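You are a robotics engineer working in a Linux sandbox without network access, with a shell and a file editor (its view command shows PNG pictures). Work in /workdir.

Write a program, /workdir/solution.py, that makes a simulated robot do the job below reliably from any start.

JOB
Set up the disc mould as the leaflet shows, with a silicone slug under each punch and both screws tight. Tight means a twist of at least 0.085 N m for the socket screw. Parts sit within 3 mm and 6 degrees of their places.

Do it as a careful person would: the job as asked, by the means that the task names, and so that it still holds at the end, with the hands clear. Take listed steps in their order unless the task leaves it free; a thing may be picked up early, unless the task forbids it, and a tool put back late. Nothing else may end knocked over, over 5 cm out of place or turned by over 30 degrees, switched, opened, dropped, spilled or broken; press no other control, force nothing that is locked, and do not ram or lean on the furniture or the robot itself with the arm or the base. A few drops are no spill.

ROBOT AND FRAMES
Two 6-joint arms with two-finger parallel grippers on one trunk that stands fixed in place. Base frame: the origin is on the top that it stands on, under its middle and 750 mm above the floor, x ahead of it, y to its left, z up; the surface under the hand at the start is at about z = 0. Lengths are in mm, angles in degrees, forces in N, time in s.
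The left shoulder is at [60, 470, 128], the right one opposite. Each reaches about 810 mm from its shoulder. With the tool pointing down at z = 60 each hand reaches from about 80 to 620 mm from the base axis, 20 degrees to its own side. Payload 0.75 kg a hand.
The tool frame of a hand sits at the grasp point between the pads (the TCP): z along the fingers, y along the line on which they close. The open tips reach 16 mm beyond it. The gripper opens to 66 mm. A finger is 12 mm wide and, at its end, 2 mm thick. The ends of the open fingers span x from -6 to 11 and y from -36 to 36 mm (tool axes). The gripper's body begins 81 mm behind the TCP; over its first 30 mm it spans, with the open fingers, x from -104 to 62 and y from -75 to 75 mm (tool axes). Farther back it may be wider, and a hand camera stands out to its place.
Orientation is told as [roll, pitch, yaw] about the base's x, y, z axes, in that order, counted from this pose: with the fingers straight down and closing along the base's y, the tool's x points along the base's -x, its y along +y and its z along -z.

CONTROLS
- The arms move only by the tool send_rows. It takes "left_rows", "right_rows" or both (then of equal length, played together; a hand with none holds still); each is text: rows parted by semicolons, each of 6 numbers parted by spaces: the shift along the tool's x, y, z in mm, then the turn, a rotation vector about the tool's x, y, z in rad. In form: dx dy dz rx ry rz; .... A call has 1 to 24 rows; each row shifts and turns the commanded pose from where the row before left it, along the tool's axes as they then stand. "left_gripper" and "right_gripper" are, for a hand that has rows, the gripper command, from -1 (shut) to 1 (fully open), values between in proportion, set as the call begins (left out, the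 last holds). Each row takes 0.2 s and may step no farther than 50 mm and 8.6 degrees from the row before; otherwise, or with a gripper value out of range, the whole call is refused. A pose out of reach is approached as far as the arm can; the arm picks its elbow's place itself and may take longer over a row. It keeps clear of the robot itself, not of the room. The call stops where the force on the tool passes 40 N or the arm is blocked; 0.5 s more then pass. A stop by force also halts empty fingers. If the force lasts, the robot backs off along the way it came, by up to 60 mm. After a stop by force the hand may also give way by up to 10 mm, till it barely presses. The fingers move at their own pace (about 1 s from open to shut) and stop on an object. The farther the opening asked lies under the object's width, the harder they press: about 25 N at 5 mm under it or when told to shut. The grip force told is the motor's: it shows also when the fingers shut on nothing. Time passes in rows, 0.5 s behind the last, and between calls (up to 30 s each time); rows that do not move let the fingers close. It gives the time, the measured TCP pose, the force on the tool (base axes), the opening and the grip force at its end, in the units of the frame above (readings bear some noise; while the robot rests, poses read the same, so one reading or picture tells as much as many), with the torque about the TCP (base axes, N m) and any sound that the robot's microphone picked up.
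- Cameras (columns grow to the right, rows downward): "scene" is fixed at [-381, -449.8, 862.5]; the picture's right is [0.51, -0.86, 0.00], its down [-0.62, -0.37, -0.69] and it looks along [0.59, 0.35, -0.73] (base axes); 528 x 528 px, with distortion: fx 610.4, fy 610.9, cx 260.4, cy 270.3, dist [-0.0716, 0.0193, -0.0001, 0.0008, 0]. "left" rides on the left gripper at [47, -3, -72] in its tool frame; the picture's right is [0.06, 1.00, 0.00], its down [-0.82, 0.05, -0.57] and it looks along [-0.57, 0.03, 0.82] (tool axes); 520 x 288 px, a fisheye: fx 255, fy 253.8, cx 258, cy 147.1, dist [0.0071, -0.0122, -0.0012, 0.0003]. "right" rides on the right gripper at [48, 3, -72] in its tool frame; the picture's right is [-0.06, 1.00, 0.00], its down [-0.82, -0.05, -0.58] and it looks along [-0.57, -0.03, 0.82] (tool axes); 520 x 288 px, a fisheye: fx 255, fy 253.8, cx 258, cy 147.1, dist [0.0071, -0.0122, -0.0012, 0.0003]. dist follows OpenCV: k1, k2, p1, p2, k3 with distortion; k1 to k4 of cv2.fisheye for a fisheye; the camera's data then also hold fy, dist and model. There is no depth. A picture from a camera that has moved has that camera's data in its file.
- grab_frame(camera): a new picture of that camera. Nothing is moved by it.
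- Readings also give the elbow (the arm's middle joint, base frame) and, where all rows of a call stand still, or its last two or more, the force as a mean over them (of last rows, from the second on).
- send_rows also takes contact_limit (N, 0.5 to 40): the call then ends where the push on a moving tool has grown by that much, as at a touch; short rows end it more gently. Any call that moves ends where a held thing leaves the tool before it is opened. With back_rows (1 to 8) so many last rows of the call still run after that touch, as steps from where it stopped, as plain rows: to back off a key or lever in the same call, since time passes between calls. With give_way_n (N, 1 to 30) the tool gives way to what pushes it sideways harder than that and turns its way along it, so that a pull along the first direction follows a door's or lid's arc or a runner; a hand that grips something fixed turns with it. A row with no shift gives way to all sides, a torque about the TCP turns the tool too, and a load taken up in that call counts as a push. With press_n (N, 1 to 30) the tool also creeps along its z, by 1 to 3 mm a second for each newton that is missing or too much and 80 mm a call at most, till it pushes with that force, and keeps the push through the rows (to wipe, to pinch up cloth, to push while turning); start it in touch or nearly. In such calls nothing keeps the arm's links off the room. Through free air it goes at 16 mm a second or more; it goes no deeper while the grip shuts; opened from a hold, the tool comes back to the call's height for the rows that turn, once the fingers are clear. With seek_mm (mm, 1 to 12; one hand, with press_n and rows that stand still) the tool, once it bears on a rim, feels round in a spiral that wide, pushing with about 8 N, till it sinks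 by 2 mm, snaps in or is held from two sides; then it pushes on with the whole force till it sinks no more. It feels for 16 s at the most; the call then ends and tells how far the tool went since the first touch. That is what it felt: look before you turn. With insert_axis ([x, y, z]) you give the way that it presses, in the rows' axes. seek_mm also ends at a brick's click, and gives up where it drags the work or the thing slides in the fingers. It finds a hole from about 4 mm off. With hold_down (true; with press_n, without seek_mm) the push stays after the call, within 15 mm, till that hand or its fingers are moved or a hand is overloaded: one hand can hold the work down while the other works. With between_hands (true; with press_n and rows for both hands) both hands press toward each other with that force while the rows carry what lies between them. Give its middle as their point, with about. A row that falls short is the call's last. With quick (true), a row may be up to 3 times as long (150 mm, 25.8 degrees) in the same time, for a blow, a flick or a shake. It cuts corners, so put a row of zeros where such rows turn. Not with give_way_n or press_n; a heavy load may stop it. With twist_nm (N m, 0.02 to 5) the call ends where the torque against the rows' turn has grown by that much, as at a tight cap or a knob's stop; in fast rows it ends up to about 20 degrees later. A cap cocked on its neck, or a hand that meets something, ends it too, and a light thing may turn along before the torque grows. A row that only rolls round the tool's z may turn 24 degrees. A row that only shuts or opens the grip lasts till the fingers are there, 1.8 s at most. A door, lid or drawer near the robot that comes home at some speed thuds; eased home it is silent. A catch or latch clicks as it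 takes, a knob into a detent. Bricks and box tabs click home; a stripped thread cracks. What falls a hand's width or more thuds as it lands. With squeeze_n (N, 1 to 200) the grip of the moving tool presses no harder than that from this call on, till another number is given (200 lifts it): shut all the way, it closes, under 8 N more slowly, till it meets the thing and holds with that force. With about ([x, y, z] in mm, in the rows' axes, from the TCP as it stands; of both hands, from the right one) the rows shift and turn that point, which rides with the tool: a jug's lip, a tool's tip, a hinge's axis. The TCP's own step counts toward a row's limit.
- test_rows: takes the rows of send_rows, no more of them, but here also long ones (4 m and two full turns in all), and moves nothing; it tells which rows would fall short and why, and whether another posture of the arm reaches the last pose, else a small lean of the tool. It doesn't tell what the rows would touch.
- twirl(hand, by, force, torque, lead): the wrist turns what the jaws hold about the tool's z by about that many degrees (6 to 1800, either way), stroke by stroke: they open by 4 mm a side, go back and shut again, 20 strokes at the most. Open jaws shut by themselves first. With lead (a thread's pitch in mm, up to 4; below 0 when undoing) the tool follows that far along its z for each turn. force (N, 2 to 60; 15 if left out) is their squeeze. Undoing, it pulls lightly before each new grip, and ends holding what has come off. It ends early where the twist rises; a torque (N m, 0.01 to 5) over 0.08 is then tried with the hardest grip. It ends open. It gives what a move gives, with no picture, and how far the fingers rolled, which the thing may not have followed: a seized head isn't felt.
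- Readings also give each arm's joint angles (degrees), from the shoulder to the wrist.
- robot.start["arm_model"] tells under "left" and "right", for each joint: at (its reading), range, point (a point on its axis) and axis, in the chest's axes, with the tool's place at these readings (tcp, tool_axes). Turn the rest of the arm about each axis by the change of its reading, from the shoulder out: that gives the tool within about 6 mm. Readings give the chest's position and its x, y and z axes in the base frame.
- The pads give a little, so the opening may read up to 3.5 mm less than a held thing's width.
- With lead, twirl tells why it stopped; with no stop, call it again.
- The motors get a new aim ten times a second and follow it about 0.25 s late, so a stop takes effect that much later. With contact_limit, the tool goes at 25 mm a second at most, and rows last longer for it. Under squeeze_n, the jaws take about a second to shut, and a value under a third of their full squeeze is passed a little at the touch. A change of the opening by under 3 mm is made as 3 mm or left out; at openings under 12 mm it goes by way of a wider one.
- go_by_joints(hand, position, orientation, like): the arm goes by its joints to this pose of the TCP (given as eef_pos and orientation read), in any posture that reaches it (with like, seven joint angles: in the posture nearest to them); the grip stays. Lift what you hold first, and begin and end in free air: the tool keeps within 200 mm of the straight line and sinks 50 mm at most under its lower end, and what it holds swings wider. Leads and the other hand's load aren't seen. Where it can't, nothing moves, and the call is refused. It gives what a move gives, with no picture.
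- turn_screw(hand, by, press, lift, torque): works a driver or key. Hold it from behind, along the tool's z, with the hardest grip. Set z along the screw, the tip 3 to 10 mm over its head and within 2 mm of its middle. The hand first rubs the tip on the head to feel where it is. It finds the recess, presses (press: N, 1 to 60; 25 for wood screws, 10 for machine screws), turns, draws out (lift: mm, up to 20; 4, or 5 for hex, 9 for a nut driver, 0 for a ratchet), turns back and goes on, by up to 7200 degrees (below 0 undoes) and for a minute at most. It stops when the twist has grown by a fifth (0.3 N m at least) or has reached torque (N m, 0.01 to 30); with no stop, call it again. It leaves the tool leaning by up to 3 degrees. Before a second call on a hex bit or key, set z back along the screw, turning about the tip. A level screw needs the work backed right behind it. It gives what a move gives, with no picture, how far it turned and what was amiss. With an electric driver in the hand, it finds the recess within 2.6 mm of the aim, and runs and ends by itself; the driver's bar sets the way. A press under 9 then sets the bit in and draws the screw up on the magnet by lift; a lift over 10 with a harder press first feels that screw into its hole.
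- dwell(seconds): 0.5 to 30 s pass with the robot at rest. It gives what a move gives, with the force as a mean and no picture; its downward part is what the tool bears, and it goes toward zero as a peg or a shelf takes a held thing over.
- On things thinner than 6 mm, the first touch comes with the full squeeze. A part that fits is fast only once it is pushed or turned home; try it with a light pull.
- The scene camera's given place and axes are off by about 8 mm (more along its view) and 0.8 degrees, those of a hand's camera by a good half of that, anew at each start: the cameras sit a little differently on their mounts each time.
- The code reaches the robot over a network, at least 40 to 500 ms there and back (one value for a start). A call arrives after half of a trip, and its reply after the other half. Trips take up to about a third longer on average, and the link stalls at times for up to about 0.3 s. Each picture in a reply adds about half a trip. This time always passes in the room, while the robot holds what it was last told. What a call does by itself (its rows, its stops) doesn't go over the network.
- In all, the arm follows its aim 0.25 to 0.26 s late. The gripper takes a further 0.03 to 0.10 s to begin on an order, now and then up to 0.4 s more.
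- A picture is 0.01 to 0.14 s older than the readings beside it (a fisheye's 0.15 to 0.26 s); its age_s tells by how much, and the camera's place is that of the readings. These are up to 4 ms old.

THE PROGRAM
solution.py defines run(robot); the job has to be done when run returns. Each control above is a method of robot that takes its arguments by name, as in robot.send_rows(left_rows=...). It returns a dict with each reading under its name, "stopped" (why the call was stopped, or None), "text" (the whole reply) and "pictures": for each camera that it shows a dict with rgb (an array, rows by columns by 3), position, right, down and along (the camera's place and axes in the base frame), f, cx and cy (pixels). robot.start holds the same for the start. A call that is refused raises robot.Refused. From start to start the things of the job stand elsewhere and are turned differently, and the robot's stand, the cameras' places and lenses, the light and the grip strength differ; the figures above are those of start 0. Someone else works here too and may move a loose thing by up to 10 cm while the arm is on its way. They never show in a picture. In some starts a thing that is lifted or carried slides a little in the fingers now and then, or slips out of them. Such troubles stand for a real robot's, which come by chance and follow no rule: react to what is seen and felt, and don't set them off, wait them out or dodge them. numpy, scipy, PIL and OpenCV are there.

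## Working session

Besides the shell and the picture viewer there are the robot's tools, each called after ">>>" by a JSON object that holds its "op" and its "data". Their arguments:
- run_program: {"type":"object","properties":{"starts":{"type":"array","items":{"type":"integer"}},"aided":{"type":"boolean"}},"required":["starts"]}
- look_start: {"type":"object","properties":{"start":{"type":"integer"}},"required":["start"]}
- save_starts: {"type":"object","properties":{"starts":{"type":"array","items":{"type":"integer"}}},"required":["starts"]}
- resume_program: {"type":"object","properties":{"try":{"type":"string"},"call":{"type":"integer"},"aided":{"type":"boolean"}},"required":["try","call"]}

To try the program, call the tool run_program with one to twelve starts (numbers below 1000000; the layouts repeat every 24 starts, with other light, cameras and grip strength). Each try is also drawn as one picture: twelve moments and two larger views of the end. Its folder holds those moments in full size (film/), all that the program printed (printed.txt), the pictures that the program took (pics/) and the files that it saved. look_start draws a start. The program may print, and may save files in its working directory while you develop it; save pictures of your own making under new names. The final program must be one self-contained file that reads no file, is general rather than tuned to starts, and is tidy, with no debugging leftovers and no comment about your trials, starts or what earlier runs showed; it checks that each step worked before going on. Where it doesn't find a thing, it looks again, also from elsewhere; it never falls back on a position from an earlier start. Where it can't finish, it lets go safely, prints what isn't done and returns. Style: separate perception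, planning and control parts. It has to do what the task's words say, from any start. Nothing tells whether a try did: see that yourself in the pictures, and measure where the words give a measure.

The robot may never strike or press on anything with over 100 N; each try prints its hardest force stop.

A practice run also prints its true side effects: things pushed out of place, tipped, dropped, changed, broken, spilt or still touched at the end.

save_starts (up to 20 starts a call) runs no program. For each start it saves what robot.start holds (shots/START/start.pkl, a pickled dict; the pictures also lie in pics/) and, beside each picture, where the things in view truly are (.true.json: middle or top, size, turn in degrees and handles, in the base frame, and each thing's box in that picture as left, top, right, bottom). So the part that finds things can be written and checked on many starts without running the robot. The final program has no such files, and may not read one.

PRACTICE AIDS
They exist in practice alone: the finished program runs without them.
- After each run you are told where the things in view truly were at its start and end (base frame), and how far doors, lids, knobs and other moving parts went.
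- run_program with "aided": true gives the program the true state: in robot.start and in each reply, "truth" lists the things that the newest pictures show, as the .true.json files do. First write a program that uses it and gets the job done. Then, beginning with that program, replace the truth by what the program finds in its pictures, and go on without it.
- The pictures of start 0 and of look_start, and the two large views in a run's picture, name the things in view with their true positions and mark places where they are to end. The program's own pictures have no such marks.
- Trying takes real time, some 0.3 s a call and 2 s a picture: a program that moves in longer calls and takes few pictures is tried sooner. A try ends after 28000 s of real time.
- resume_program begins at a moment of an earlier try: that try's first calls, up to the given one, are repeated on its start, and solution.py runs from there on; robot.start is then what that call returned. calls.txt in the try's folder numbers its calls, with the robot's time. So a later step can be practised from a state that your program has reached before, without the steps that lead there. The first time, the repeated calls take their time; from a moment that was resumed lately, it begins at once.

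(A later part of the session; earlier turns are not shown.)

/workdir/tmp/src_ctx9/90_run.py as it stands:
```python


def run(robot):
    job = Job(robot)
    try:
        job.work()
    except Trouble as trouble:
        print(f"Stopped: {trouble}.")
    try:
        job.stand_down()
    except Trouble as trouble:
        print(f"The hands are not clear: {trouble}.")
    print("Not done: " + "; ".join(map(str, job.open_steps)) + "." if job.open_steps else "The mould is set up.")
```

```bash
cd /workdir; cat src/70_job.py src/90_run.py src/34_grasp.py
```

```text
# ======================================================================================================
# The job
# ======================================================================================================

SEATS = ([Seat(INSERT, place, 28.0, 10.0) for place in POCKETS[::-1]]
         + [Seat(RETAINER, PLATE_MIDDLE, 49.6, 28.0)]
         + [Seat(SCREW, place, 40.0, 26.0) for place in SCREW_HOLES]
         + [Seat(SLUG, place, 49.6, 30.3, fall=14.5) for place in POCKETS]
         + [Seat(PUNCH, place, 49.6, 41.2) for place in POCKETS]
         + [Seat(PILLAR, place, 40.0, 10.0) for place in PILLAR_HOLES]
         + [Seat(PRESS_PLATE, PLATE_MIDDLE, 89.3, 68.0)]
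         + [Seat(THERMOMETER, THERMOMETER_HOLE, 28.0, 10.0)])


@dataclass(frozen=True)
class Step:
    action: str
    seat: Seat = None

    def __str__(self):
        if self.seat is None:
            return f"{self.action} the bench"
        return f"{self.action} the {self.seat.shape.name} at {self.seat.place}"


def leaflet_steps():
    """The steps in the leaflet's order. Both screws are started before either is tightened."""
    steps, screws = [Step("survey")], [seat for seat in SEATS if seat.shape is SCREW]
    for seat in SEATS:
        steps += [Step("set in", seat)] + [Step("start", seat)] * (seat in screws)
        if seat is screws[-1]:
            steps += [Step("tighten", screw) for screw in screws[::-1]]
    return steps


class Job:
    """Works through the steps, and recovers from their troubles."""

    ATTEMPTS = 14

    def __init__(self, robot):
        self.bench = Bench(Calibration({side: Arm(side) for side in SIDES}))
        self.hands = Hands(robot, self.bench)
        self.scout, self.fitter = Scout(self.hands, robot.start), Fitter(self.hands)
        self.members = {}
        self.done = set()

    @property
    def open_steps(self):
        return [step for step in leaflet_steps() if step not in self.done]

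    def set_in(self, seat):
        """Gets a part into its seat and sees that it is home. A part that was lost there is looked for first."""
        fitter, felt = self.fitter, False
        if not self.hands.carrier and not fitter.was_at_seat:
            self.fetch(seat)
        if self.hands.carrier:
            felt = fitter.set_in(seat)
        home, cocked = (True, None) if felt and seat.shape is SCREW else self.scout.inspect(seat, felt)
        fitter.was_at_seat = home or cocked is not None
        if cocked:
            fitter.take(seat, [cocked], look=False)
        if not home:
            raise Trouble(f"the {seat.shape.name} is not home")
        if seat.shape is PRESS_PLATE:
            self.centre(seat)
        fitter.was_at_seat = False
        self.members[seat] = Thing(seat.shape, seat.at(seat.home))
        self.bench.mould.members.append(self.members[seat])

    def centre(self, seat):
        """The pillars have play, so the plate on them is measured, and shifted if it lies off its place."""
        for tolerance in (1.6, 1.9, 2.2, 2.5):
            lying = self.scout.measure(seat)
            if lying is None or norm(lying[:2, 3] - seat.place) < tolerance:
                return
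            self.fitter.shift(seat, lying)
        raise Trouble(f"the {seat.shape.name} lies off its place")

    def fetch(self, seat):
        needed = sum(other.shape is seat.shape and other not in self.members for other in SEATS)
        try:
            self.scout.provide(seat.shape, needed)
        except Absent:
            self.fitter.was_at_seat = True
            raise
        self.fitter.take(seat, self.bench.spares(seat.shape))

    def doubt(self, seat):
        """Takes back that a seat is filled, until a look shows it to be."""
        self.bench.mould.members.remove(self.members.pop(seat))
        self.done -= {step for step in self.done if step.seat is seat}
        self.fitter.was_at_seat = True
        self.bench.missed_at = self.bench.mould.place

    def do(self, step):
        if step.action == "survey":
            self.scout.survey()
        elif step.action == "set in":
            self.set_in(step.seat)
        elif step.action == "start":
            self.fitter.start_screw(self.members[step.seat])
        elif not self.fitter.tighten(self.members[step.seat]):
            print(f"Not confirmed: the screw at {step.seat.place} is down, but the fingers slip short of its twist.")
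        self.done.add(step)

    def recover(self, step, trouble):
        self.hands.withdraw()
        if isinstance(trouble, MouldMoved):
            self.scout.search_mould()
        if isinstance(trouble, Askew) and self.hands.carrier:
            self.fitter.put_down(step.seat)
        if isinstance(trouble, NoSlug):
            self.doubt(next(seat for seat in SEATS if seat.shape is SLUG and seat.place == step.seat.place))
        if isinstance(trouble, Absent) and step.action == "start":
            self.doubt(step.seat)

    def work(self):
        failures, trouble = Counter(), None
        while self.open_steps:
            step = self.open_steps[0]
            note('==', step, 'recover' if trouble else '')  #DEV
            checkpoint(self, step, trouble)  #DEV
            try:
                if trouble:
                    self.recover(step, trouble)
                else:
                    self.do(step)
                trouble = None
            except TROUBLES as error:
                note('TROUBLE', type(error).__name__, error, '' if isinstance(error, Trouble) else __import__('traceback').format_exc())  #DEV
                trouble = error
                failures[step] += 1
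                if failures[step] >= self.ATTEMPTS:
                    raise

    def stand_down(self):
        """Puts down what a hand still holds, and takes the hands clear."""
        for _ in range(3):
            try:
                self.hands.withdraw()
                if self.hands.carrier:
                    self.fitter.put_down(self.open_steps[0].seat)
                self.hands.park()
                return
            except TROUBLES as trouble:
                print(f"While taking the hands clear: {trouble}.")
        if self.hands.carrier and self.hands.carrier is self.hands.at_work:
            Probe(self.hands.carrier).sink(0)
            self.fitter.let_go()


def run(robot):
    job = Job(robot)
    try:
        job.work()
    except TROUBLES as trouble:
        print(f"Stopped: {trouble}.")
    try:
        job.stand_down()
    except TROUBLES as trouble:
        print(f"The hands are not clear: {trouble}.")
    print("Not done: " + "; ".join(map(str, job.open_steps)) + "." if job.open_steps else "The mould is set up.")


# ======================================================================================================
# Planning: grasps, strokes and views
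# ======================================================================================================

@dataclass(frozen=True)
class Handling:
    """How a kind of part is taken. A lean is the fingers' angle against the part's axis, in degrees."""
    side: str              # the hand that is tried first
    grip: float            # how high over the part's foot the pads hold it
    depth: float           # how far the fingertips reach past that
    leans: tuple           # the least and the greatest lean with which it can be set in
    best_lean: float = 0.0
    slack: float = 8.0     # how much wider than the part the fingers open to let go


HANDLING = {
    INSERT: Handling("left", 29.0, 5.0, (-24, 24)),
    RETAINER: Handling("left", 7.5, 4.0, (-24, 24)),
    PRESS_PLATE: Handling("left", 7.5, 4.0, (-24, 24)),
    SCREW: Handling("right", 22.5, 4.0, (-48, 32), slack=16.0),
    SLUG: Handling("right", 8.5, 2.0, (-8, 8)),
    PUNCH: Handling("right", 20.0, 5.0, (-24, 32), best_lean=8.0),
    PILLAR: Handling("right", 58.0, 5.0, (-48, 32)),
    THERMOMETER: Handling("right", 41.0, 6.0, (-48, 32), best_lean=16.0),
}
WIDEST_OPENING, OPENING_ROOMS = 66.0, (18.0, 9.0)
HOVER, LIFT = 26.0, 42.0
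MOST_LEAN = 52.5
SCREW_HOME, SCREW_PITCH, SCREW_GRIP, TURNING_OPENING = 20.0, 1.0, 22.8, 20.0


@dataclass(frozen=True)
class Seat:
    """A part's place in the bolster's frame, with the heights of its foot at the hole's rim and at home."""
    shape: object
    place: tuple
    rim: float
    home: float
    fall: float = 0.0   # how far above home the fingers have to let go

    def at(self, height):
        return flat_pose(*self.place, 0, height)

    def opens_in(self, member):
        """Whether the hole's rim lies in the top of this member of the mould."""
        rim = carry(inv(member.pose), [(*self.place, self.rim)])
        return abs(rim[0, 2] - member.shape.height) < 1 and member.shape.distance(rim)[0] < 1


def sides_for(shape):
    return sorted(SIDES, key=lambda side: side != HANDLING[shape].side)


@dataclass(frozen=True, eq=False)
class Grip:
    """The tool's pose on a part, in the part's frame, and the part's width between the fingers.

    The fingertips may stay short of that pose by the spare depth.
    """
    lean: float
    tool: np.ndarray
    width: float
    spare_depth: float

    def held(self, shape):
        return Held(shape, inv(self.tool), self.width)


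def grip_on(shape, lean, height=None):
    """The grip across a part: at its usual height, or at its thickest if the fingers come from its side."""
    if height is None:
        height = HANDLING[shape].grip if abs(lean) < 60 else np.mean(max(shape.steps)[1:])
    if isinstance(shape, Block):
        width = shape.width
    else:
        width = 2 * max(radius for radius, low, high in shape.steps if low <= height <= high)
    depth = max(HANDLING[shape].depth, 4.0 * (abs(lean) > 20))
    return Grip(lean, tool_at(UP * height, 0, lean) @ pose(UP * depth - PINCH), width, depth - 0.5)


def makeshift_grips(shape):
    """Yields costs and grips that serve only to lift a lying part away from a wall.

    They take it across at other heights, or by its two ends. If they come askew, it turns straight between the pads.
    """
    grips = [grip_on(shape, side * lean, height) for side in (-1, 1) for lean in range(45, 136, 15)
             for height in (4, shape.height / 2, shape.height - 4)]
    if shape.height < WIDEST_OPENING - 12:
        grips += [Grip(90, tool_at(UP * shape.height / 2, 0, 90) @ flat_pose(0, 0, roll) @ pose((shift, 0, 3) - PINCH),
                       shape.height, 4.5) for roll in (-90, 90) for shift in (-3, 0, 3)]
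    for askew, grip in itertools.product((0, -20, 20), grips):
        if not askew or abs(grip.lean) == 90:
            yield abs(askew) / 4, replace(grip, tool=grip.tool @ pose(PINCH) @ flat_pose(0, 0, askew) @ pose(-PINCH))


def lean_of(tool_part):
    return np.degrees(np.arctan2(-tool_part[0, 2], -tool_part[2, 2]))


def overhang(shape, tool_part):
    """How far a part reaches up between the fingers."""
    return PINCH[2] - carry(tool_part, shape.skin())[:, 2].min()


def lies(tilt):
    return 45 < tilt < 135


def spins_of(shape, tilt=0.0):
    """The turns about its own axis at which a part that rests at this tilt can be gripped."""
    if isinstance(shape, Block):
        return 0, 180
    return [half + aside for half in (0, 180) for aside in (0, -12, 12, -24, 24)] if lies(tilt) else range(0, 360, 15)


def tilts_of(shape):
    """The tilts at which a part can be put down, the most upright first."""
    return shape.rests if shape in RACKED else (0, *shape.rests)


@dataclass(frozen=True)
class Grasp:
    part: Thing
    side: str
    grip: Grip
    spin: float
    opening: float

    def frame(self, part_pose):
        """The part's pose, turned about its axis so that the grip applies."""
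        return part_pose @ flat_pose(0, 0, self.spin)

    def tool(self, part_pose):
        """The tool's pose, raised where the fingertips would meet the bench."""
        tool = self.frame(part_pose) @ self.grip.tool
        lowest = carry(tool, np.vstack(Fingers(self.opening).both([Fingers.TIP_NEAR, Fingers.TIP_FAR])))[:, 2].min()
        return shifted(tool, UP * max(min(part_pose[2, 3], 0) + 0.6 - lowest, 0))

    def shallowness(self, part_pose):
        """What it costs that the bench keeps the fingertips from closing around the part's middle."""
        _, aside, lost = carry(inv(self.tool(part_pose)) @ self.frame(part_pose) @ self.grip.tool, PINCH) - PINCH
        return np.inf if lost > self.grip.spare_depth else 4 * abs(aside) + lost ** 2

    def is_blind(self, bench):
        """Whether the part lies behind something for the camera of the hand that comes for it."""
        part_pose = bench.pose_of(self.part)
        eye = (drawn_back(self.tool(part_pose), 15) @ bench.calibration.mount(self.side))[:3, 3]
        points = carry(part_pose, axis_of(self.part.shape))
        return lies(tilt_of(part_pose)) and hidden_by(bench.things(without=self.part), points, eye).mean() > 0.5

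    def resembles(self, other):
        return (norm(self.part.place - other.part.place) < 10 and self.side == other.side
                and self.grip.width == other.grip.width and abs(self.grip.lean - other.grip.lean) < 10
                and abs(wrap(self.spin - other.spin)) < 35)


def raised(tool, rises):
    return [shifted(tool, UP * rise) for rise in rises]


def drawn_back(tool, distance):
    return tool @ pose(-UP * distance)


def strain(space, tools):
    """How ill a tool pose, and the ones near it that follow, suit the arm; infinite where they will not do."""
    if 180 - tilt_of(tools[0]) > MOST_LEAN or space.arm.margin(space.arm.joints(tools[0])) < 0:
        return np.inf
    postures, gaps = space.postures(tools)
    if gaps.min() < 0.5 or np.abs(postures - postures[0]).max() > 60:
        return np.inf
    _, _, elbow, forearm, pitch, roll = postures[0]
    return (20 / (gaps.min() + 1) + (forearm / 25) ** 2 + abs(roll) / 70 + (max(50 - elbow, 0) / 12) ** 2
            + (max(40 - pitch, 0) / 12) ** 2 + 4 / (1 + min(space.arm.margin(joints) for joints in postures)))


def plan_seating(bench, side, seat, tool_part, width, short=0.0):
    """The strain and the spin of the easiest way to hold a part, which has this pose in the hand, into its seat.

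    The part may stay short of its full depth by so much.
    """
    handling = HANDLING[seat.shape]
    if not handling.leans[0] - 6 < lean_of(tool_part) < handling.leans[1] + 6:
        return np.inf, None
    space = Space(side, bench.things(), min(width + handling.slack, WIDEST_OPENING))
    depth, goal = seat.rim - seat.home - seat.fall, bench.mould.pose @ seat.at(seat.home + seat.fall)
    rises = short, depth + 8, depth + HOVER
    return min((strain(space, raised(goal @ flat_pose(0, 0, spin) @ inv(tool_part), rises)), spin)
               for spin in spins_of(seat.shape))


def free_spots(bench, arm, shape):
    """Places on the bench that have room for a part and suit the arm, the best first."""
    spots = np.array([(x, y, 8.0) for x in range(40, 341, 20) for y in range(-360, 361, 20) if np.hypot(x, y) > 140])
    room = np.min([thing.shape.distance(carry(inv(thing.pose), spots))
                   for thing in (*bench.things(), *bench.keys, *MAST)], axis=0)
    costs = (3 * np.maximum(np.abs(norm((arm.shoulder - spots)[:, :2], axis=1) - 345) - 35, 0)
             + 0.1 * norm(spots - bench.mould.place, axis=1)
             - 3 * np.minimum(room, shape.height / 2 + 50 + 50 * isinstance(shape, Block)))
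    return spots[np.argsort(costs)[:60:4]]


def rests_at(bench, side, held, spot, tilt):
    """The strains and the poses with which a held part can be put down at a spot, the easiest first."""
    obstacles, opening = bench.things() + bench.keys, min(held.width + HANDLING[held.shape].slack, WIDEST_OPENING)
    empty, loaded = Space(side, obstacles, opening), Space(side, obstacles, opening, held)
    options = []
    for yaw, spin in itertools.product(range(0, 360, 15), (0, 180) if lies(tilt) else [0]):
        rest = resting(held.shape, spot, yaw, tilt) @ flat_pose(0, 0, spin)
        cost = strain(empty, [rest @ inv(held.pose)])
        if np.isfinite(cost):
            options.append((cost + strain(loaded, raised(rest @ inv(held.pose), (8, HOVER + 8))), rest))
    return sorted((option for option in options if np.isfinite(option[0])), key=first_of)


class Route:
    """Plans how a part gets to its seat: by one grasp if that will do, else by being put down better in between.

    The goal of a grasp is the seat, or the tilt at which the part is to be put down, or just to get it clear.
    """

    SEAT, CLEAR = "seat", "clear"
    FAILURE = 30.0   # what it costs that a like grasp has failed

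    def __init__(self, bench, seat, failed=()):
        self.bench, self.seat, self.shape, self.failed = bench, seat, seat.shape, failed
        self.handling = HANDLING[seat.shape]
        self.goals = (self.SEAT, *tilts_of(seat.shape))
        self.known_costs = {}

    def seating_costs(self, side):
        least, greatest = self.handling.leans
        for lean in range(least, greatest + 1, 8):
            grip = grip_on(self.shape, lean)
            yield (abs(lean - self.handling.best_lean) / 6
                   + plan_seating(self.bench, side, self.seat, inv(grip.tool), grip.width)[0]), grip

    def resting_costs(self, side, tilt):
        spots = free_spots(self.bench, Arm(side), self.shape)[:2]
        for lean in range(-176, 177, 8):
            if abs(abs(lean) - tilt) < (MOST_LEAN - 4 if self.shape.rests else 41):
                grip = grip_on(self.shape, lean)
                costs = [cost for spot in spots
                         for cost, _ in rests_at(self.bench, side, grip.held(self.shape), spot, tilt)]
                yield abs(abs(lean) - tilt) / 12 + min(costs, default=np.inf) / 2, grip

    def grip_costs(self, side, goal):
        """How ill the grips suit a goal, the best first."""
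        if goal == self.CLEAR:
            return makeshift_grips(self.shape) if self.shape.rests else ()
        if (side, goal) not in self.known_costs:
            costs = self.seating_costs(side) if goal == self.SEAT else self.resting_costs(side, goal)
            self.known_costs[side, goal] = sorted(costs, key=first_of)
        return self.known_costs[side, goal]

    def easiest_grasp(self, parts, side, goal, obstacles, room, limit):
        best = (limit, None)
        for (cost, grip), part in itertools.product(self.grip_costs(side, goal), parts):
            if cost >= best[0]:
                break
            part_pose, opening = self.bench.pose_of(part), min(grip.width + room, WIDEST_OPENING)
            back = overhang(self.shape, inv(grip.tool)) + HOVER
            space = Space(side, self.bench.things(without=part) + obstacles, opening)
            for spin in spins_of(self.shape, tilt_of(part_pose)):
                grasp = Grasp(part, side, grip, spin, opening)
                tool = grasp.tool(part_pose)
                way = raised(tool, (0, LIFT / 2, LIFT)) + [drawn_back(tool, 12), drawn_back(tool, back)]
                total = (cost + grasp.shallowness(part_pose) + self.FAILURE * sum(map(grasp.resembles, self.failed))
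                         + strain(space, way))
                if total < best[0]:
                    best = min(best, (total + 12 * grasp.is_blind(self.bench), grasp), key=first_of)
        return best

    def best_grasp(self, parts, goals, obstacles, room, limit=np.inf):
        """The strain and the grasp for the first of these goals that can be reached with a strain under the limit."""
        for goal, side in itertools.product(goals, sides_for(self.shape)):
            cost, grasp = self.easiest_grasp(parts, side, goal, obstacles, room, limit)
            if grasp:
                return cost, grasp
        return np.inf, None

    def grasp(self, parts):
        """The best grasp on any of these parts.

        If it can, it is none that keeps failing, keeps off the hex key, is no makeshift and has room at the fingers.
        """
        for limit, obstacles, goals, room in itertools.product((2 * self.FAILURE, np.inf), (self.bench.keys, []),
                                                               (self.goals, [self.CLEAR]), OPENING_ROOMS):
            _, grasp = self.best_grasp(parts, goals, obstacles, room, limit)
            if grasp:
                return grasp
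        raise Trouble(f"no grasp suits the {self.shape.name}")

    def rest(self, side, held):
        """A pose in which to put down the held part: as upright as may be, and so that the next grasp gets further."""
        for tilt in tilts_of(self.shape):
            further, any_rest = self.goals[:self.goals.index(tilt)], None
            for spot in free_spots(self.bench, Arm(side), self.shape):
                rests = rests_at(self.bench, side, held, spot, tilt)
                options = [(cost / 2 + self.best_grasp([Thing(self.shape, rest)], further, self.bench.keys,
                                                       OPENING_ROOMS[0])[0], rest)
                           for cost, rest in (rests if lies(tilt) or isinstance(self.shape, Block) else rests[:1])]
                cost, rest = min(options, key=first_of, default=(np.inf, None))
                if np.isfinite(cost):
                    return rest
                any_rest = rest if any_rest is None else any_rest
            if any_rest is not None:
                return any_rest
        raise Trouble(f"there is no place to put the {self.shape.name} down")


def turning_pose(foot, heading):
    """The tool's pose with the fingertips around the head of a screw whose foot is here."""
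    return tool_at(foot + UP * SCREW_GRIP, heading) @ pose(-PINCH)


def plan_strokes(obstacles, foot):
    """The arm, and the first and the last heading, of the longest clockwise stroke around a screw."""
    options = []
    for side in SIDES:
        space = Space(side, obstacles, TURNING_OPENING)
        reach = (foot - space.arm.shoulder)[:2]
        headings = np.degrees(np.arctan2(reach[1], reach[0])) + np.arange(-150.0, 151.0, 10.0)
        postures, low = space.postures([turning_pose(foot + 3 * UP, heading) for heading in headings])
        _, high = space.postures([turning_pose(foot + HOVER * UP, heading) for heading in headings])
        for free, run in itertools.groupby(range(len(headings)), lambda k: low[k] > 3.0 and high[k] > 8):
            run = list(run)
            if free and len(run) > 8:
                spare = max(1, (len(run) - 25) // 2)
                first, last = headings[run[-1 - spare]], headings[run[spare]]
                options.append((first - last - 8 * max(60 - postures[0][2], 0) - norm(reach) / 10, side, first, last))
    if not options:
        raise Trouble("there is no room to turn the screw")
    return max(options)[1:]


PARK = np.array([35.0, -8.0, 100.0, 0.0, 112.0, 0.0])
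NEAR_VIEW, FAR_VIEW = np.array([0, -8, 105, 0, 112, 0.0]), np.array([0, 6, 83, 0, 103, 0.0])
SURVEY = {"left": [NEAR_VIEW + WAIST * waist for waist in (35, 62, 87, 112)]
          + [FAR_VIEW + WAIST * waist for waist in (96, 81, 66, 51)],
          "right": [NEAR_VIEW + WAIST * waist for waist in (10, 35, 65, 95)]
          + [FAR_VIEW + WAIST * waist for waist in (90, 74, 58, 42)]}


def bearing_to(arm, place):
    return np.degrees(np.arctan2(place[1] - arm.shoulder[1], place[0] - arm.shoulder[0]))


def views_of(arm, place):
    """Yields, for one side after another, tool poses that show a place on the bench from near by."""
    for aside in (0, -55, 50, -110, 100, 25, -25):
        heading = bearing_to(arm, place) + aside * arm.sign
        ahead = flat_pose(0, 0, heading)[:3, 0]
        tools = [tool_at(place * (1, 1, 0) - back * ahead + height * UP, heading, lean)
                 for back, height, lean in ((45, 125, 0), (15, 125, -12), (75, 120, 16), (-15, 135, -24), (40, 175, 0))]
        yield [tool for tool in tools if norm((tool[:3, 3] - arm.shoulder)[:2]) > 120]


def views_over(arm, point):
    """Tool poses that show a point of the mould from close by: from above, and from both sides."""
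    return [tool_at(point + UP * 42, bearing_to(arm, point) + aside, lean) @ pose((0, shift, 0) - PINCH)
            for aside, lean, shift in ((0, -6, 0), (0, 0, 48), (0, 0, -48), (70, -4, 0))]
```

```bash
cd /workdir; cat src/50_hand.py src/52_insert.py src/10_shapes.py
```

```text
# ======================================================================================================
# Control: one hand
# ======================================================================================================

def read_pose(reply, side):
    angles = Rotation.from_euler("xyz", reply[f"{side}_orientation"], degrees=True)
    return pose(reply[f"{side}_eef_pos"], angles.as_matrix() @ TOOL_DOWN)


def rows_between(commands):
    return [step_of(inv(a) @ b) for a, b in zip(commands, commands[1:])]


class Hand:
    """Takes a hand to true poses. Its commands lead the soft joints by their sag and their friction."""

    FRICTION = np.array([0.17, 0.7, 0.33, 0.2, 0.25, 0.2])
    ROWS_PER_CALL = 24

    def __init__(self, robot, side, calibration):
        self.robot, self.side, self.calibration = robot, side, calibration
        self.arm = calibration.arms[side]
        self.reply = robot.start
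        self.command = read_pose(self.reply, side)
        self.heading = np.zeros(6)
        self.held = None

    @property
    def joints(self):
        return self.arm.joints(read_pose(self.reply, self.side))

    @property
    def tool(self):
        return self.calibration.tool(self.side, self.joints)

    @property
    def opening(self):
        return self.reply[f"{self.side}_finger_gap"]

    @property
    def squeeze(self):
        return self.reply[f"{self.side}_gripper_force"]

    @property
    def force(self):
        return np.array(self.reply[f"{self.side}_ft_force"])

    def grips(self, width):
        """Whether the shut fingers are on a thing of this width."""
        return -3.8 < self.opening - width < 1.8

    def call(self, control, **arguments):
        """Calls a control of the robot. Returns why it was stopped, if it was."""
        try:
            self.reply = control(**arguments)
        except self.robot.Refused as refusal:
            raise Trouble(f"the {self.side} arm refused a move: {refusal}") from None
        if self.reply["stopped"]:
            self.command = read_pose(self.reply, self.side)
        return self.reply["stopped"]

    def send(self, rows, **options):
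        """Sends rows. Returns why they were stopped, if they were."""
        for first in range(0, len(rows), self.ROWS_PER_CALL):
            part = rows[first:first + self.ROWS_PER_CALL]
            text = "; ".join(" ".join(f"{value:.5f}" for value in row) for row in part)
            stopped = self.call(self.robot.send_rows, **{f"{self.side}_rows": text}, **options)
            if stopped:
                return stopped
            for row in part:
                self.command = self.command @ step_pose(row)
        return None

    def insist(self, stopped):
        if stopped:
            raise Trouble(f"the {self.side} arm was {stopped}")

    def set_opening(self, opening):
        self.send(np.zeros((1, 6)), **{f"{self.side}_gripper": float(np.clip(2 * opening / WIDEST_OPENING - 1, -1, 1))})

    def command_for(self, joints):
        _, points, _ = self.arm.chain(joints)
        reach = norm((points[4] - points[1])[:2]) / 450
        return self.arm.tool(joints + np.array([0, -0.9 * reach, -0.47, 0, -0.15, 0]) + self.FRICTION * self.heading)

    def rows_along(self, path):
        """Rows that take the joint readings along a path."""
        before, commands = self.joints, [self.command]
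        for joints in path:
            moves = np.abs(joints - before) > 0.04
            self.heading = np.where(moves, np.sign(joints - before), self.heading)
            before, start = np.where(moves, joints, before), commands[-1]
            step = step_of(inv(start) @ self.command_for(joints))
            count = int(max(norm(step[:3]) / 48, norm(step[3:]) / 0.147)) + 1
            commands += [start @ step_pose(step * (k + 1) / count) for k in range(count)]
        return rows_between(commands)

    def follow(self, path):
        """Follows a path of joint readings, and comes to rest."""
        self.insist(self.send([*self.rows_along(path), np.zeros(6)]))

    def relax(self):
        """Commands the arm to stay where it is, so that it presses on nothing."""
        self.heading[:] = 0
        self.insist(self.send(self.rows_along([self.joints])))

    def regain_step(self):
        """Relaxes the arm by a command that is not a step from the last one, since a sum of rows drifts."""
        self.heading[:] = 0
        command = self.command_for(self.joints)
        angles = Rotation.from_matrix(command[:3, :3] @ TOOL_DOWN).as_euler("xyz", degrees=True)
        try:
            self.insist(self.call(self.robot.go_by_joints, hand=self.side, position=command[:3, 3].tolist(),
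                                  orientation=angles.tolist(), like=self.reply[f"{self.side}_joint angles"]))
            self.command = command
        except Trouble:
            self.relax()

    def swing(self, *stations):
        """Goes through these joint readings in free air."""
        self.regain_step()
        stations = (self.joints,) + stations
        self.follow([joints for a, b in zip(stations, stations[1:]) for joints in self.arm.between(a, b)])

    def slide(self, target, pace=12.0):
        """Goes straight to a true pose, by so many mm a row."""
        start = self.tool
        step = step_of(inv(start) @ target)
        count = int(max(norm(step[:3]), 200 * norm(step[3:])) / pace) + 1
        tools = [start @ step_pose(step * (k + 1) / count) for k in range(count)]
        self.follow([self.calibration.joints(self.side, tool) for tool in tools])

    def rise(self, height):
        self.slide(shifted(self.tool, UP * height), 8)

    def turn_joints(self, turns, **options):
        """Turns the joints' commands by these degrees, one row each. The other joints keep theirs, and stay stuck.

        Returns why it was stopped, if it was.
        """
        aim, commands = self.arm.joints(self.command), [self.command]
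        for change in turns:
            heading = np.where(np.abs(change) > 1e-6, np.sign(change), self.heading)
            aim = aim + change + 0.8 * self.FRICTION * (heading - self.heading)
            self.heading = heading
            commands.append(self.arm.tool(aim))
        return self.send(rows_between(commands), **options)

    def nudge(self, *turns):
        self.insist(self.turn_joints(turns))

    def slopes(self, point):
        """Shift of a point of the tool, and turn of the tool, per degree of each joint."""
        tool = self.tool
        return self.arm.jacobian(self.arm.joints(tool), carry(tool, point))

    def home_in(self, target):
        """Takes the point between the fingertips to a place near by. Returns what it still misses by.

        Nudges that do not arrive may have been cut short by the robot, and then the sum of rows is out of step.
        """
        for attempt in range(6):
            miss, slopes = target - carry(self.tool, PINCH), self.slopes(PINCH)
            turns = steering(slopes, miss)
            turns *= norm(slopes[:3] * turns, axis=0) > 0.7 + 0.1 * attempt
            if not turns.any():
                break
            self.nudge(np.clip(0.7 * turns, -0.8, 0.8))
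        else:
            self.regain_step()
        if self.heading.any():
            self.relax()
        return norm(target - carry(self.tool, PINCH))

    def look(self):
        data = self.robot.grab_frame(camera=self.side)["pictures"][self.side]
        picture = Picture(data, self.side, self.joints, self.opening)
        if self.side in self.calibration.mounts:
            picture.mask_fingers(self.calibration.mount(self.side))
        return picture


# ======================================================================================================
# Control: setting a held part into a hole, and turning a screw
# ======================================================================================================

class Probe:
    """Fine moves of a held part's foot, made with as few joints as will do.

    The force readings are too rough for light parts. A touch shows instead as a lag: the foot stays behind its
    command, and the soft arm presses with about 1.5 N for each millimetre of it. Sideways the wrist gives easily,
    so a chamfer guides the part.
    """

    TOUCH = 3.0
    ENTRY = 2.6
    MOST_FORCE = 10.0

    def __init__(self, hand):
        self.hand, self.held = hand, hand.held
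        self.free_lag = self.lag

    @property
    def pose(self):
        return self.hand.tool @ self.held.pose

    @property
    def height(self):
        return self.pose[2, 3]

    @property
    def lag(self):
        hand = self.hand
        return carry(hand.arm.tool(hand.joints) - hand.command, self.held.place)[2]

    @property
    def slopes(self):
        return self.hand.slopes(self.held.place)

    def bears(self, lag, firmness=1.0):
        """Whether the foot stays so far behind, or the force on it is more than friction accounts for."""
        return self.lag - self.free_lag > lag * firmness or self.hand.force[2] > self.MOST_FORCE * firmness

    def back_off(self, rise=5.0):
        """Lifts the foot clear, by the shoulder alone."""
        height = self.height + rise
        for _ in range(8):
            if self.height > height:
                break
            self.hand.nudge(SHOULDER * max(rise, 2.0) / self.slopes[2, 1])

    def centre(self, place):
        """Lifts the foot just off what it rests on, and steers it over a place."""
        self.back_off(1.0)
        for _ in range(2):
            if self.hand.home_in(carry(self.hand.tool, PINCH) + (place - self.pose[:3, 3]) * (1, 1, 0)) < 1.2:
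                break
        note('     centred', self.pose[:3, 3] - place)  #DEV

    def enter(self, goal):
        """Comes down by the shoulder while waist and wrist steer. Tells whether the foot went in at the goal pose."""
        flat = isinstance(self.held.shape, Block)
        self.free_lag, tolerance = np.inf, 0.6
        for _ in range(36):
            before, slopes, off = self.height, self.slopes, pose_gap(goal, self.pose)
            gap = -off[2]
            if gap < -self.ENTRY:
                return True
            if gap < 1.5 and not np.isfinite(self.free_lag):
                self.free_lag = self.lag
            if self.bears(self.TOUCH if gap < 1.5 else 2 * self.TOUCH):
                return False
            steer = steering(slopes, off[:3], off[5] if flat else None) * (1 - SHOULDER)
            miss = norm((slopes @ steer)[[0, 1, 5]] * (1, 1, 65 * flat))
            steers = miss > (0.4 if gap > 0.8 else 1.1)
            waits = gap < 4 and miss > tolerance and steers
            tolerance += 0.12 * waits
            down = 0 if waits else np.clip(gap - 2.5, 1.7, 3)
            self.hand.nudge(np.clip(0.6 * steer, -0.8, 0.8) * steers - SHOULDER * down / slopes[2, 1])
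            note('     gap %.1f miss %.1f down %.1f lag %.1f' % (gap, miss, down, self.lag - self.free_lag), (self.pose - goal)[:3, 3], self.hand.force[2])  #DEV
            if down and goal[2, 3] + 0.8 < self.height < before - 0.8:
                self.free_lag = self.lag
        return False

    def sink(self, height, firmness=1.0):
        """Goes straight down to a height, or until it bears on something."""
        for _ in range(40):
            if self.height < height or self.bears(self.TOUCH + 1, firmness):
                break
            self.hand.nudge(np.linalg.solve(self.slopes, np.r_[0, 0, -2.2, 0, 0, 0]))
        note('     sunk %.1f lag %.1f' % (self.height - height, self.lag - self.free_lag), self.hand.force[2])  #DEV

    def wiggle(self, radius, twist):
        """Leans round a circle by waist and wrist, and twists to and fro by some degrees."""
        slopes = self.slopes
        across, along = radius / norm(slopes[:2, 0]), radius / norm(slopes[:3, 4])
        offsets = [np.sin(angle / 4) * (WAIST * across * np.cos(angle) + PITCH * along * np.sin(angle)
                                        + ROLL * twist * np.sin(1.5 * angle))
                   for angle in np.linspace(0, 4 * np.pi, 17)]
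        self.hand.nudge(*np.diff(offsets, axis=0))

    def work_in(self, height):
        """Gets a part that binds in its hole down to a height, by rocking it under an ever firmer push."""
        for firmness in (1.5, 2.0, 2.5, 2.5, 2.5, 2.5, 2.5, 2.5):
            self.sink(height, firmness)
            if self.height < height:
                return
            self.wiggle(6.0, 6.0)


class Turner:
    """Turns a screw with the fingertips, stroke by stroke. The wrist alone moves, so that the arm keeps its height."""

    SLOW, QUICK = 8.0, 21.0   # degrees a row

    def __init__(self, hand, foot, first, last):
        self.hand, self.foot, self.first, self.span = hand, foot, first, first - last
        self.squeeze = 0.0

    @property
    def start(self):
        return turning_pose(self.foot, self.first)

    @property
    def advance(self):
        """How far one stroke takes a free screw down."""
        return SCREW_PITCH * self.span / 360

    def roll(self, degrees, pace, **options):
        """Rolls clockwise around the point between the fingertips. Returns why it was stopped, if it was."""
        arm, count = self.hand.arm, int(abs(degrees) / pace) + 1
        path = [self.hand.joints]
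        centre = carry(arm.tool(path[0]), PINCH)
        for _ in range(count):
            joints = path[-1] + ROLL * arm.sign * degrees / count
            point = carry(arm.tool(joints), PINCH)
            joints[3:5] += np.linalg.solve(arm.jacobian(joints, point)[:2, 3:5], (centre - point)[:2])
            path.append(joints)
        return self.hand.turn_joints([*np.diff(path, axis=0), np.zeros(6)], quick=pace > self.SLOW, **options)

    def stroke(self, pace, **options):
        """Grips the head, rolls, opens and rolls back. Tells whether the twist asked for has ended the roll."""
        hand = self.hand
        if norm(pose_gap(hand.tool, self.start)[:3]) > 4:
            hand.slide(self.start, 5)
        hand.regain_step()
        if hand.home_in(carry(self.start, PINCH)) > 1.8:
            hand.home_in(carry(self.start, PINCH))
        hand.set_opening(0)
        gripped, self.squeeze, before = hand.grips(2 * SCREW.radius), hand.squeeze, hand.joints[5]
        was = hand.opening, carry(hand.tool, PINCH) - carry(self.start, PINCH)  #DEV
        stopped = gripped and self.roll(self.span, pace, **options)
        note('  stroke', pace, options, *was, self.squeeze, hand.opening, carry(hand.tool, PINCH) - carry(self.start, PINCH), 'turned %.0f' % abs(hand.joints[5] - before), stopped and stopped[:90])  #DEV
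        if stopped:
            hand.relax()
        hand.set_opening(TURNING_OPENING)
        if not gripped:
            raise Absent("the fingers find no screw's head")
        hand.insist(self.roll((before - hand.joints[5]) * hand.arm.sign, self.QUICK))
        return "torque grew" in (stopped or "")

    def reaches(self, twist, strokes):
        """Whether the screw bears this twist, in N m, within so many strokes."""
        return any(self.stroke(self.SLOW, twist_nm=twist) for _ in range(strokes))


# ======================================================================================================
# Shapes
# ======================================================================================================

def ring(x, y, z, radius, count):
    """Points and tangents of a level circle."""
    angle = (np.arange(count) + 0.5) * 2 * np.pi / count
    cos, sin, one = np.cos(angle), np.sin(angle), np.ones(count)
    return np.c_[x + radius * cos, y + radius * sin, z * one], np.c_[-sin, cos, 0 * one]


def line(start, end, count):
    """Points and tangents of a straight edge."""
    start, span = np.array(start, float), np.subtract(end, start, dtype=float)
    share = (np.arange(count) + 0.5) / count
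    return start + share[:, None] * span, np.tile(span / norm(span), (count, 1))


def join(curves):
    return np.vstack([c[0] for c in curves]), np.vstack([c[1] for c in curves])


def sight_span(start, end, low, high):
    """The shares of sight lines, from start to end, between which one coordinate lies within low..high."""
    run = np.where(np.abs(end - start) < 1e-9, 1e-9, end - start)
    a, b = (low - start) / run, (high - start) / run
    return np.minimum(a, b), np.maximum(a, b)


@dataclass(frozen=True)
class Round:
    """A turned part, standing on z = 0: cylinders (radius, from z, to z), and the radius of a bore in its top.

    Its rests are the tilts at which it may lie once it has fallen over.
    """
    name: str
    colour: str
    steps: tuple
    bore: float = 0.0
    rests: tuple = ()

    @property
    def height(self):
        return self.steps[-1][2]

    @property
    def radius(self):
        return max(step[0] for step in self.steps)

    def top_edges(self):
        radii = [r for r in (self.steps[-1][0], self.bore) if r]
        return join([ring(0, 0, self.height, r, 24) for r in radii])

    def edges(self, eye):
        """The edges that an eye at this place of the part's frame can see."""
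        curves = [ring(0, 0, self.height, self.bore, 36)] if self.bore else []
        bearing, distance = np.arctan2(eye[1], eye[0]), norm(eye[:2])
        for radius, low, high in self.steps:
            count = int(np.clip(4 * radius, 20, 48))
            curves += [ring(0, 0, low, radius, count), ring(0, 0, high, radius, count)]
            if distance > 1.3 * radius:
                for angle in bearing + np.arccos(radius / distance) * np.array([-1, 1]):
                    x, y = radius * np.cos(angle), radius * np.sin(angle)
                    curves.append(line((x, y, low), (x, y, high), int(np.clip((high - low) / 2.5, 2, 30))))
        points, tangents = join(curves)
        seen = ~self.hides(points, eye, -0.05)
        return points[seen], tangents[seen]

    def hides(self, points, eye, swell):
        hidden = np.zeros(len(points), bool)
        run = (eye - points)[:, :2]
        nearest = -(points[:, :2] * run).sum(1) / ((run ** 2).sum(1) + 1e-9)
        for radius, low, high in self.steps:
            first, last = sight_span(points[:, 2], eye[2], low - swell, high + swell)
            first, last = np.maximum(first, 0), np.minimum(last, 1)
            share = np.clip(nearest, first, np.maximum(first, last))
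            hidden |= (first < last) & (norm(points[:, :2] + share[:, None] * run, axis=1) < radius + swell)
        return hidden

    def face(self):
        """Points of the top face."""
        outer = self.steps[-1][0]
        radii = [(outer + self.bore) / 2] if self.bore else [0.3 * outer, 0.65 * outer]
        return join([ring(0, 0, self.height, r, 16) for r in radii])[0]

    def surround(self, margin):
        """Points of the ground around it."""
        return ring(0, 0, 0, self.radius + margin, 24)[0]

    def skin(self):
        """Points all over it."""
        return np.vstack([ring(0, 0, z, r, 8)[0] for r, low, high in self.steps
                          for z in np.linspace(low, high, int((high - low) / 15) + 2)])

    def distance(self, points):
        out, z = norm(points[:, :2], axis=1), points[:, 2]
        return np.min([np.hypot(np.maximum(out - r, 0), np.maximum(np.maximum(low - z, z - high), 0))
                       for r, low, high in self.steps], axis=0)


@dataclass(frozen=True)
class Block:
    """A flat part, lying on z = 0 about its middle, with holes (x, y, radius) in its top.

    Its lower edges count only if it is aloft, since shadows blur them on a ground.
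    """
    name: str
    colour: str
    length: float
    width: float
    height: float
    holes: tuple = ()
    aloft: bool = False
    rests = ()

    def corners(self, z, margin=0.0):
        x, y = self.length / 2 + margin, self.width / 2 + margin
        return np.array([(x, y, z), (-x, y, z), (-x, -y, z), (x, -y, z)])

    def rim(self, z, spacing, margin=0.0):
        corners = self.corners(z, margin)
        return [line(a, b, int(norm(b - a) / spacing) + 1) for a, b in zip(corners, np.roll(corners, -1, 0))]

    def top_edges(self):
        return join(self.rim(self.height, 8) + [ring(x, y, self.height, r, 16) for x, y, r in self.holes if r > 5])

    def edges(self, eye):
        lower = [(points, tangents) for points, tangents in (self.rim(0, 3.5) if self.aloft else ())
                 if np.cross(eye - points[0], tangents[0])[2] > 0]
        return join(self.rim(self.height, 3.5) + lower
                    + [ring(x, y, self.height, r, int(np.clip(3.5 * r, 12, 40))) for x, y, r in self.holes])

    def hides(self, points, eye, swell):
        half = np.array([self.length, self.width, self.height]) / 2
        middle = UP * half
        first, last = sight_span(points, eye, middle - half - swell, middle + half + swell)
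        return np.maximum(first.max(1), 0) < np.minimum(last.min(1), 1)

    def face(self):
        x, y = np.meshgrid(np.linspace(-0.46, 0.46, 13) * self.length, np.linspace(-0.38, 0.38, 4) * self.width)
        points = np.c_[x.ravel(), y.ravel(), np.full(x.size, self.height)]
        for x, y, radius in self.holes:
            points = points[norm(points[:, :2] - (x, y), axis=1) > radius + 2]
        return points

    def surround(self, margin):
        return join(self.rim(0, 15, margin))[0]

    def skin(self):
        return join(self.rim(0, 20) + self.rim(self.height, 20) + [(self.corners(0), self.corners(0))])[0]

    def distance(self, points):
        half = np.array([self.length, self.width, self.height]) / 2
        return norm(np.maximum(np.abs(points - UP * half) - half, 0), axis=1)


@dataclass(frozen=True)
class Stack:
    """Things that are put together and seen as one."""
    members: tuple

    def edges(self, eye):
        curves = []
        for member in self.members:
            points, tangents = member.shape.edges(carry(inv(member.pose), eye))
            points, tangents = carry(member.pose, points), tangents @ member.pose[:3, :3].T
            seen = ~hidden_by([other for other in self.members if other is not member], points, eye)
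            curves.append((points[seen], tangents[seen]))
        return join(curves)


def hidden_by(things, points, eye, swell=0.7):
    hidden = np.zeros(len(points), bool)
    for thing in things:
        own = inv(thing.pose)
        hidden |= thing.shape.hides(carry(own, points), carry(own, eye), swell)
    return hidden


def holes(places, radius, shift=0.0):
    return tuple((x + shift, y, radius) for x, y in places)


# Places in the bolster's frame; its x runs toward the thermometer's end.
POCKETS = ((-48.0, 0.0), (-12.0, 0.0), (24.0, 0.0))
SCREW_HOLES = ((-80.0, -13.0), (56.0, 13.0))
PILLAR_HOLES = ((-80.0, 13.0), (56.0, -13.0))
THERMOMETER_HOLE = (88.0, 0.0)
PLATE_MIDDLE = (-12.0, 0.0)

BOLSTER = Block("bolster", "steel", 200.0, 66.0, 28.0, holes(POCKETS, 15.2) + holes(PILLAR_HOLES, 6.1)
                + holes(SCREW_HOLES, 2.6) + holes([THERMOMETER_HOLE], 3.0))
RETAINER = Block("retainer plate", "red", 160.0, 50.0, 12.0, holes(POCKETS, 12.9, 12) + holes(PILLAR_HOLES, 6.6, 12)
                 + holes(SCREW_HOLES, 3.4, 12))
PRESS_PLATE = Block("press plate", "blue", 160.0, 50.0, 12.0, holes(PILLAR_HOLES, 6.8, 12))
RACK = Block("rack", "beige", 240.0, 40.0, 26.0)
INSERT = Round("insert", "steel", ((14.75, 0.0, 18.3), (12.25, 18.3, 39.6)), bore=9.0, rests=(90, 180))
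SLUG = Round("slug", "white", ((8.3, 1.0, 10.3),), rests=(90,))
PUNCH = Round("punch", "brass", ((8.4, 0.0, 16.0), (11.95, 16.0, 26.7)), rests=(76, 180))
SCREW = Round("screw", "black", ((2.5, 0.0, 19.0), (4.65, 19.0, 26.0)), rests=(83, 180))
PILLAR = Round("pillar", "steel", ((5.85, 0.0, 79.3),), rests=(90,))
THERMOMETER = Round("thermometer", "white", ((2.9, 0.0, 37.5), (14.6, 37.5, 46.5)), rests=(73, 90, 180))
KEY_STAND = Block("key's stand", "beige", 60.0, 45.0, 18.0)
KEY_ROOM = Block("hex key", "black", 130.0, 50.0, 23.0)
RACK_SLOTS = ((SCREW, -99.5, 13.0), (SCREW, -57.5, 13.0), (PILLAR, -10.0, 4.0), (PILLAR, 40.0, 4.0),
              (THERMOMETER, 98.0, 4.0))
RACKED = (SCREW, PILLAR, THERMOMETER)
BORE_BOTTOM, SLUG_THICKNESS, SLUG_TOP_RADIUS = 20.0, 11.0, 7.6
LEAFLET_WIDTH, LEAFLET_HEIGHT, LEAFLET_LEAN = 400.0, 300.0, 22.0

# The point of the tool, between the fingertips, at which parts are gripped.
PINCH = np.array([3.0, 0.0, 15.5])


class Fingers:
    """The fingers in the tool's frame. Their y is counted outward from the half opening."""

    TIP_NEAR = np.array([8.47, 0.22, 16.7])
    TIP_FAR = np.array([-1.52, -0.09, 15.76])
    ROOT_FAR = np.array([-21.83, 5.59, -40.0])
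    BACK_NEAR = np.array([17.15, 22.87, -30.0])

    def __init__(self, opening):
        self.opening = opening

    def both(self, points):
        return [np.multiply(points, (1, side, 1)) + (0, side * self.opening / 2, 0) for side in (-1, 1)]

    def edges(self, eye):
        curves = []
        for near, far, root, back in self.both([self.TIP_NEAR, self.TIP_FAR, self.ROOT_FAR, self.BACK_NEAR]):
            curves += [line(0.85 * near + 0.15 * far, 0.15 * near + 0.85 * far, 8), line(far, root, 30),
                       line(near, 0.4 * near + 0.6 * back, 24)]
        return join(curves)

    def outlines(self):
        """For each finger, its outline from the back over the tip to the root."""
        near, far, root, back = self.TIP_NEAR, self.TIP_FAR, self.ROOT_FAR, self.BACK_NEAR
        return self.both([back, (back + near) / 2, near, far, (far + root) / 2, root, 1.3 * root - 0.3 * far])


@dataclass(eq=False)
class Thing:
    """A shape at a pose."""
    shape: object
    pose: np.ndarray

    @property
    def place(self):
        return self.pose[:3, 3]

    @property
    def middle(self):
        return carry(self.pose, UP * self.shape.height / 2)

    @property
    def fallen(self):
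        return tilt_of(self.pose) > 45

    def seen_from(self, frame):
        return Thing(self.shape, inv(frame) @ self.pose)


def tilted(shape, middle, yaw, tilt):
    """The pose of a part with its middle at this place, and its top tilted toward this yaw."""
    tilting = pose(rotation=turn((0, np.radians(tilt), 0)))
    return flat_pose(*middle[:2], yaw, middle[2]) @ tilting @ pose(-UP * shape.height / 2)


def resting(shape, place, yaw, tilt):
    """The pose of a part that rests on the bench with its middle over this place."""
    if not tilt:
        return flat_pose(*place[:2], yaw)
    sunk = tilted(shape, (*place[:2], 0), yaw, tilt)
    outline = [(radius, 0, z) for radius, low, high in shape.steps for z in (low, high)]
    return shifted(sunk, -UP * carry(sunk, outline)[:, 2].min())


def nearest_rest(shape, matrix):
    return min((0, *shape.rests), key=lambda rest: abs(rest - tilt_of(matrix)))


def yaw_at(shape, matrix, tilt):
    """The way in which a part points at this tilt. A turned part that stands has no yaw."""
    if isinstance(shape, Block):
        return yaw_of(matrix)
    return np.degrees(np.arctan2(matrix[1, 2], matrix[0, 2])) if tilt % 180 else 0.0


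def is_propped(shape, matrix):
    """Whether a part could not rest at this tilt on a level."""
    return abs(nearest_rest(shape, matrix) - tilt_of(matrix)) > 10


def at_rest(shape, matrix):
    """The pose with its tilt set right, unless the part is propped."""
    propped = is_propped(shape, matrix)
    if propped and isinstance(shape, Block):
        return matrix
    tilt = tilt_of(matrix) if propped else nearest_rest(shape, matrix)
    return tilted(shape, Thing(shape, matrix).middle, yaw_at(shape, matrix, tilt), tilt)


def on_bench(shape, matrix):
    """The nearest pose in which a part rests on the bench."""
    tilt = nearest_rest(shape, matrix)
    return resting(shape, Thing(shape, matrix).middle, yaw_at(shape, matrix, tilt), tilt)


MAST = (Thing(Round("mast", "grey", ((51.0, 0.0, 42.0), (37.0, 42.0, 102.0))), pose()),
        Thing(Round("pole", "grey", ((21.0, 0.0, 600.0),)), pose((-3, 0, 95), turn((0, np.radians(-18), 0)))))
ARM_FOOT = Round("arm's foot", "black", ((108.0, 0.0, 78.0), (50.0, 78.0, 150.0)))
ARM_FEET = {"left": Thing(ARM_FOOT, pose((60, 470, 0))), "right": Thing(ARM_FOOT, pose((60, -470, 0)))}
```

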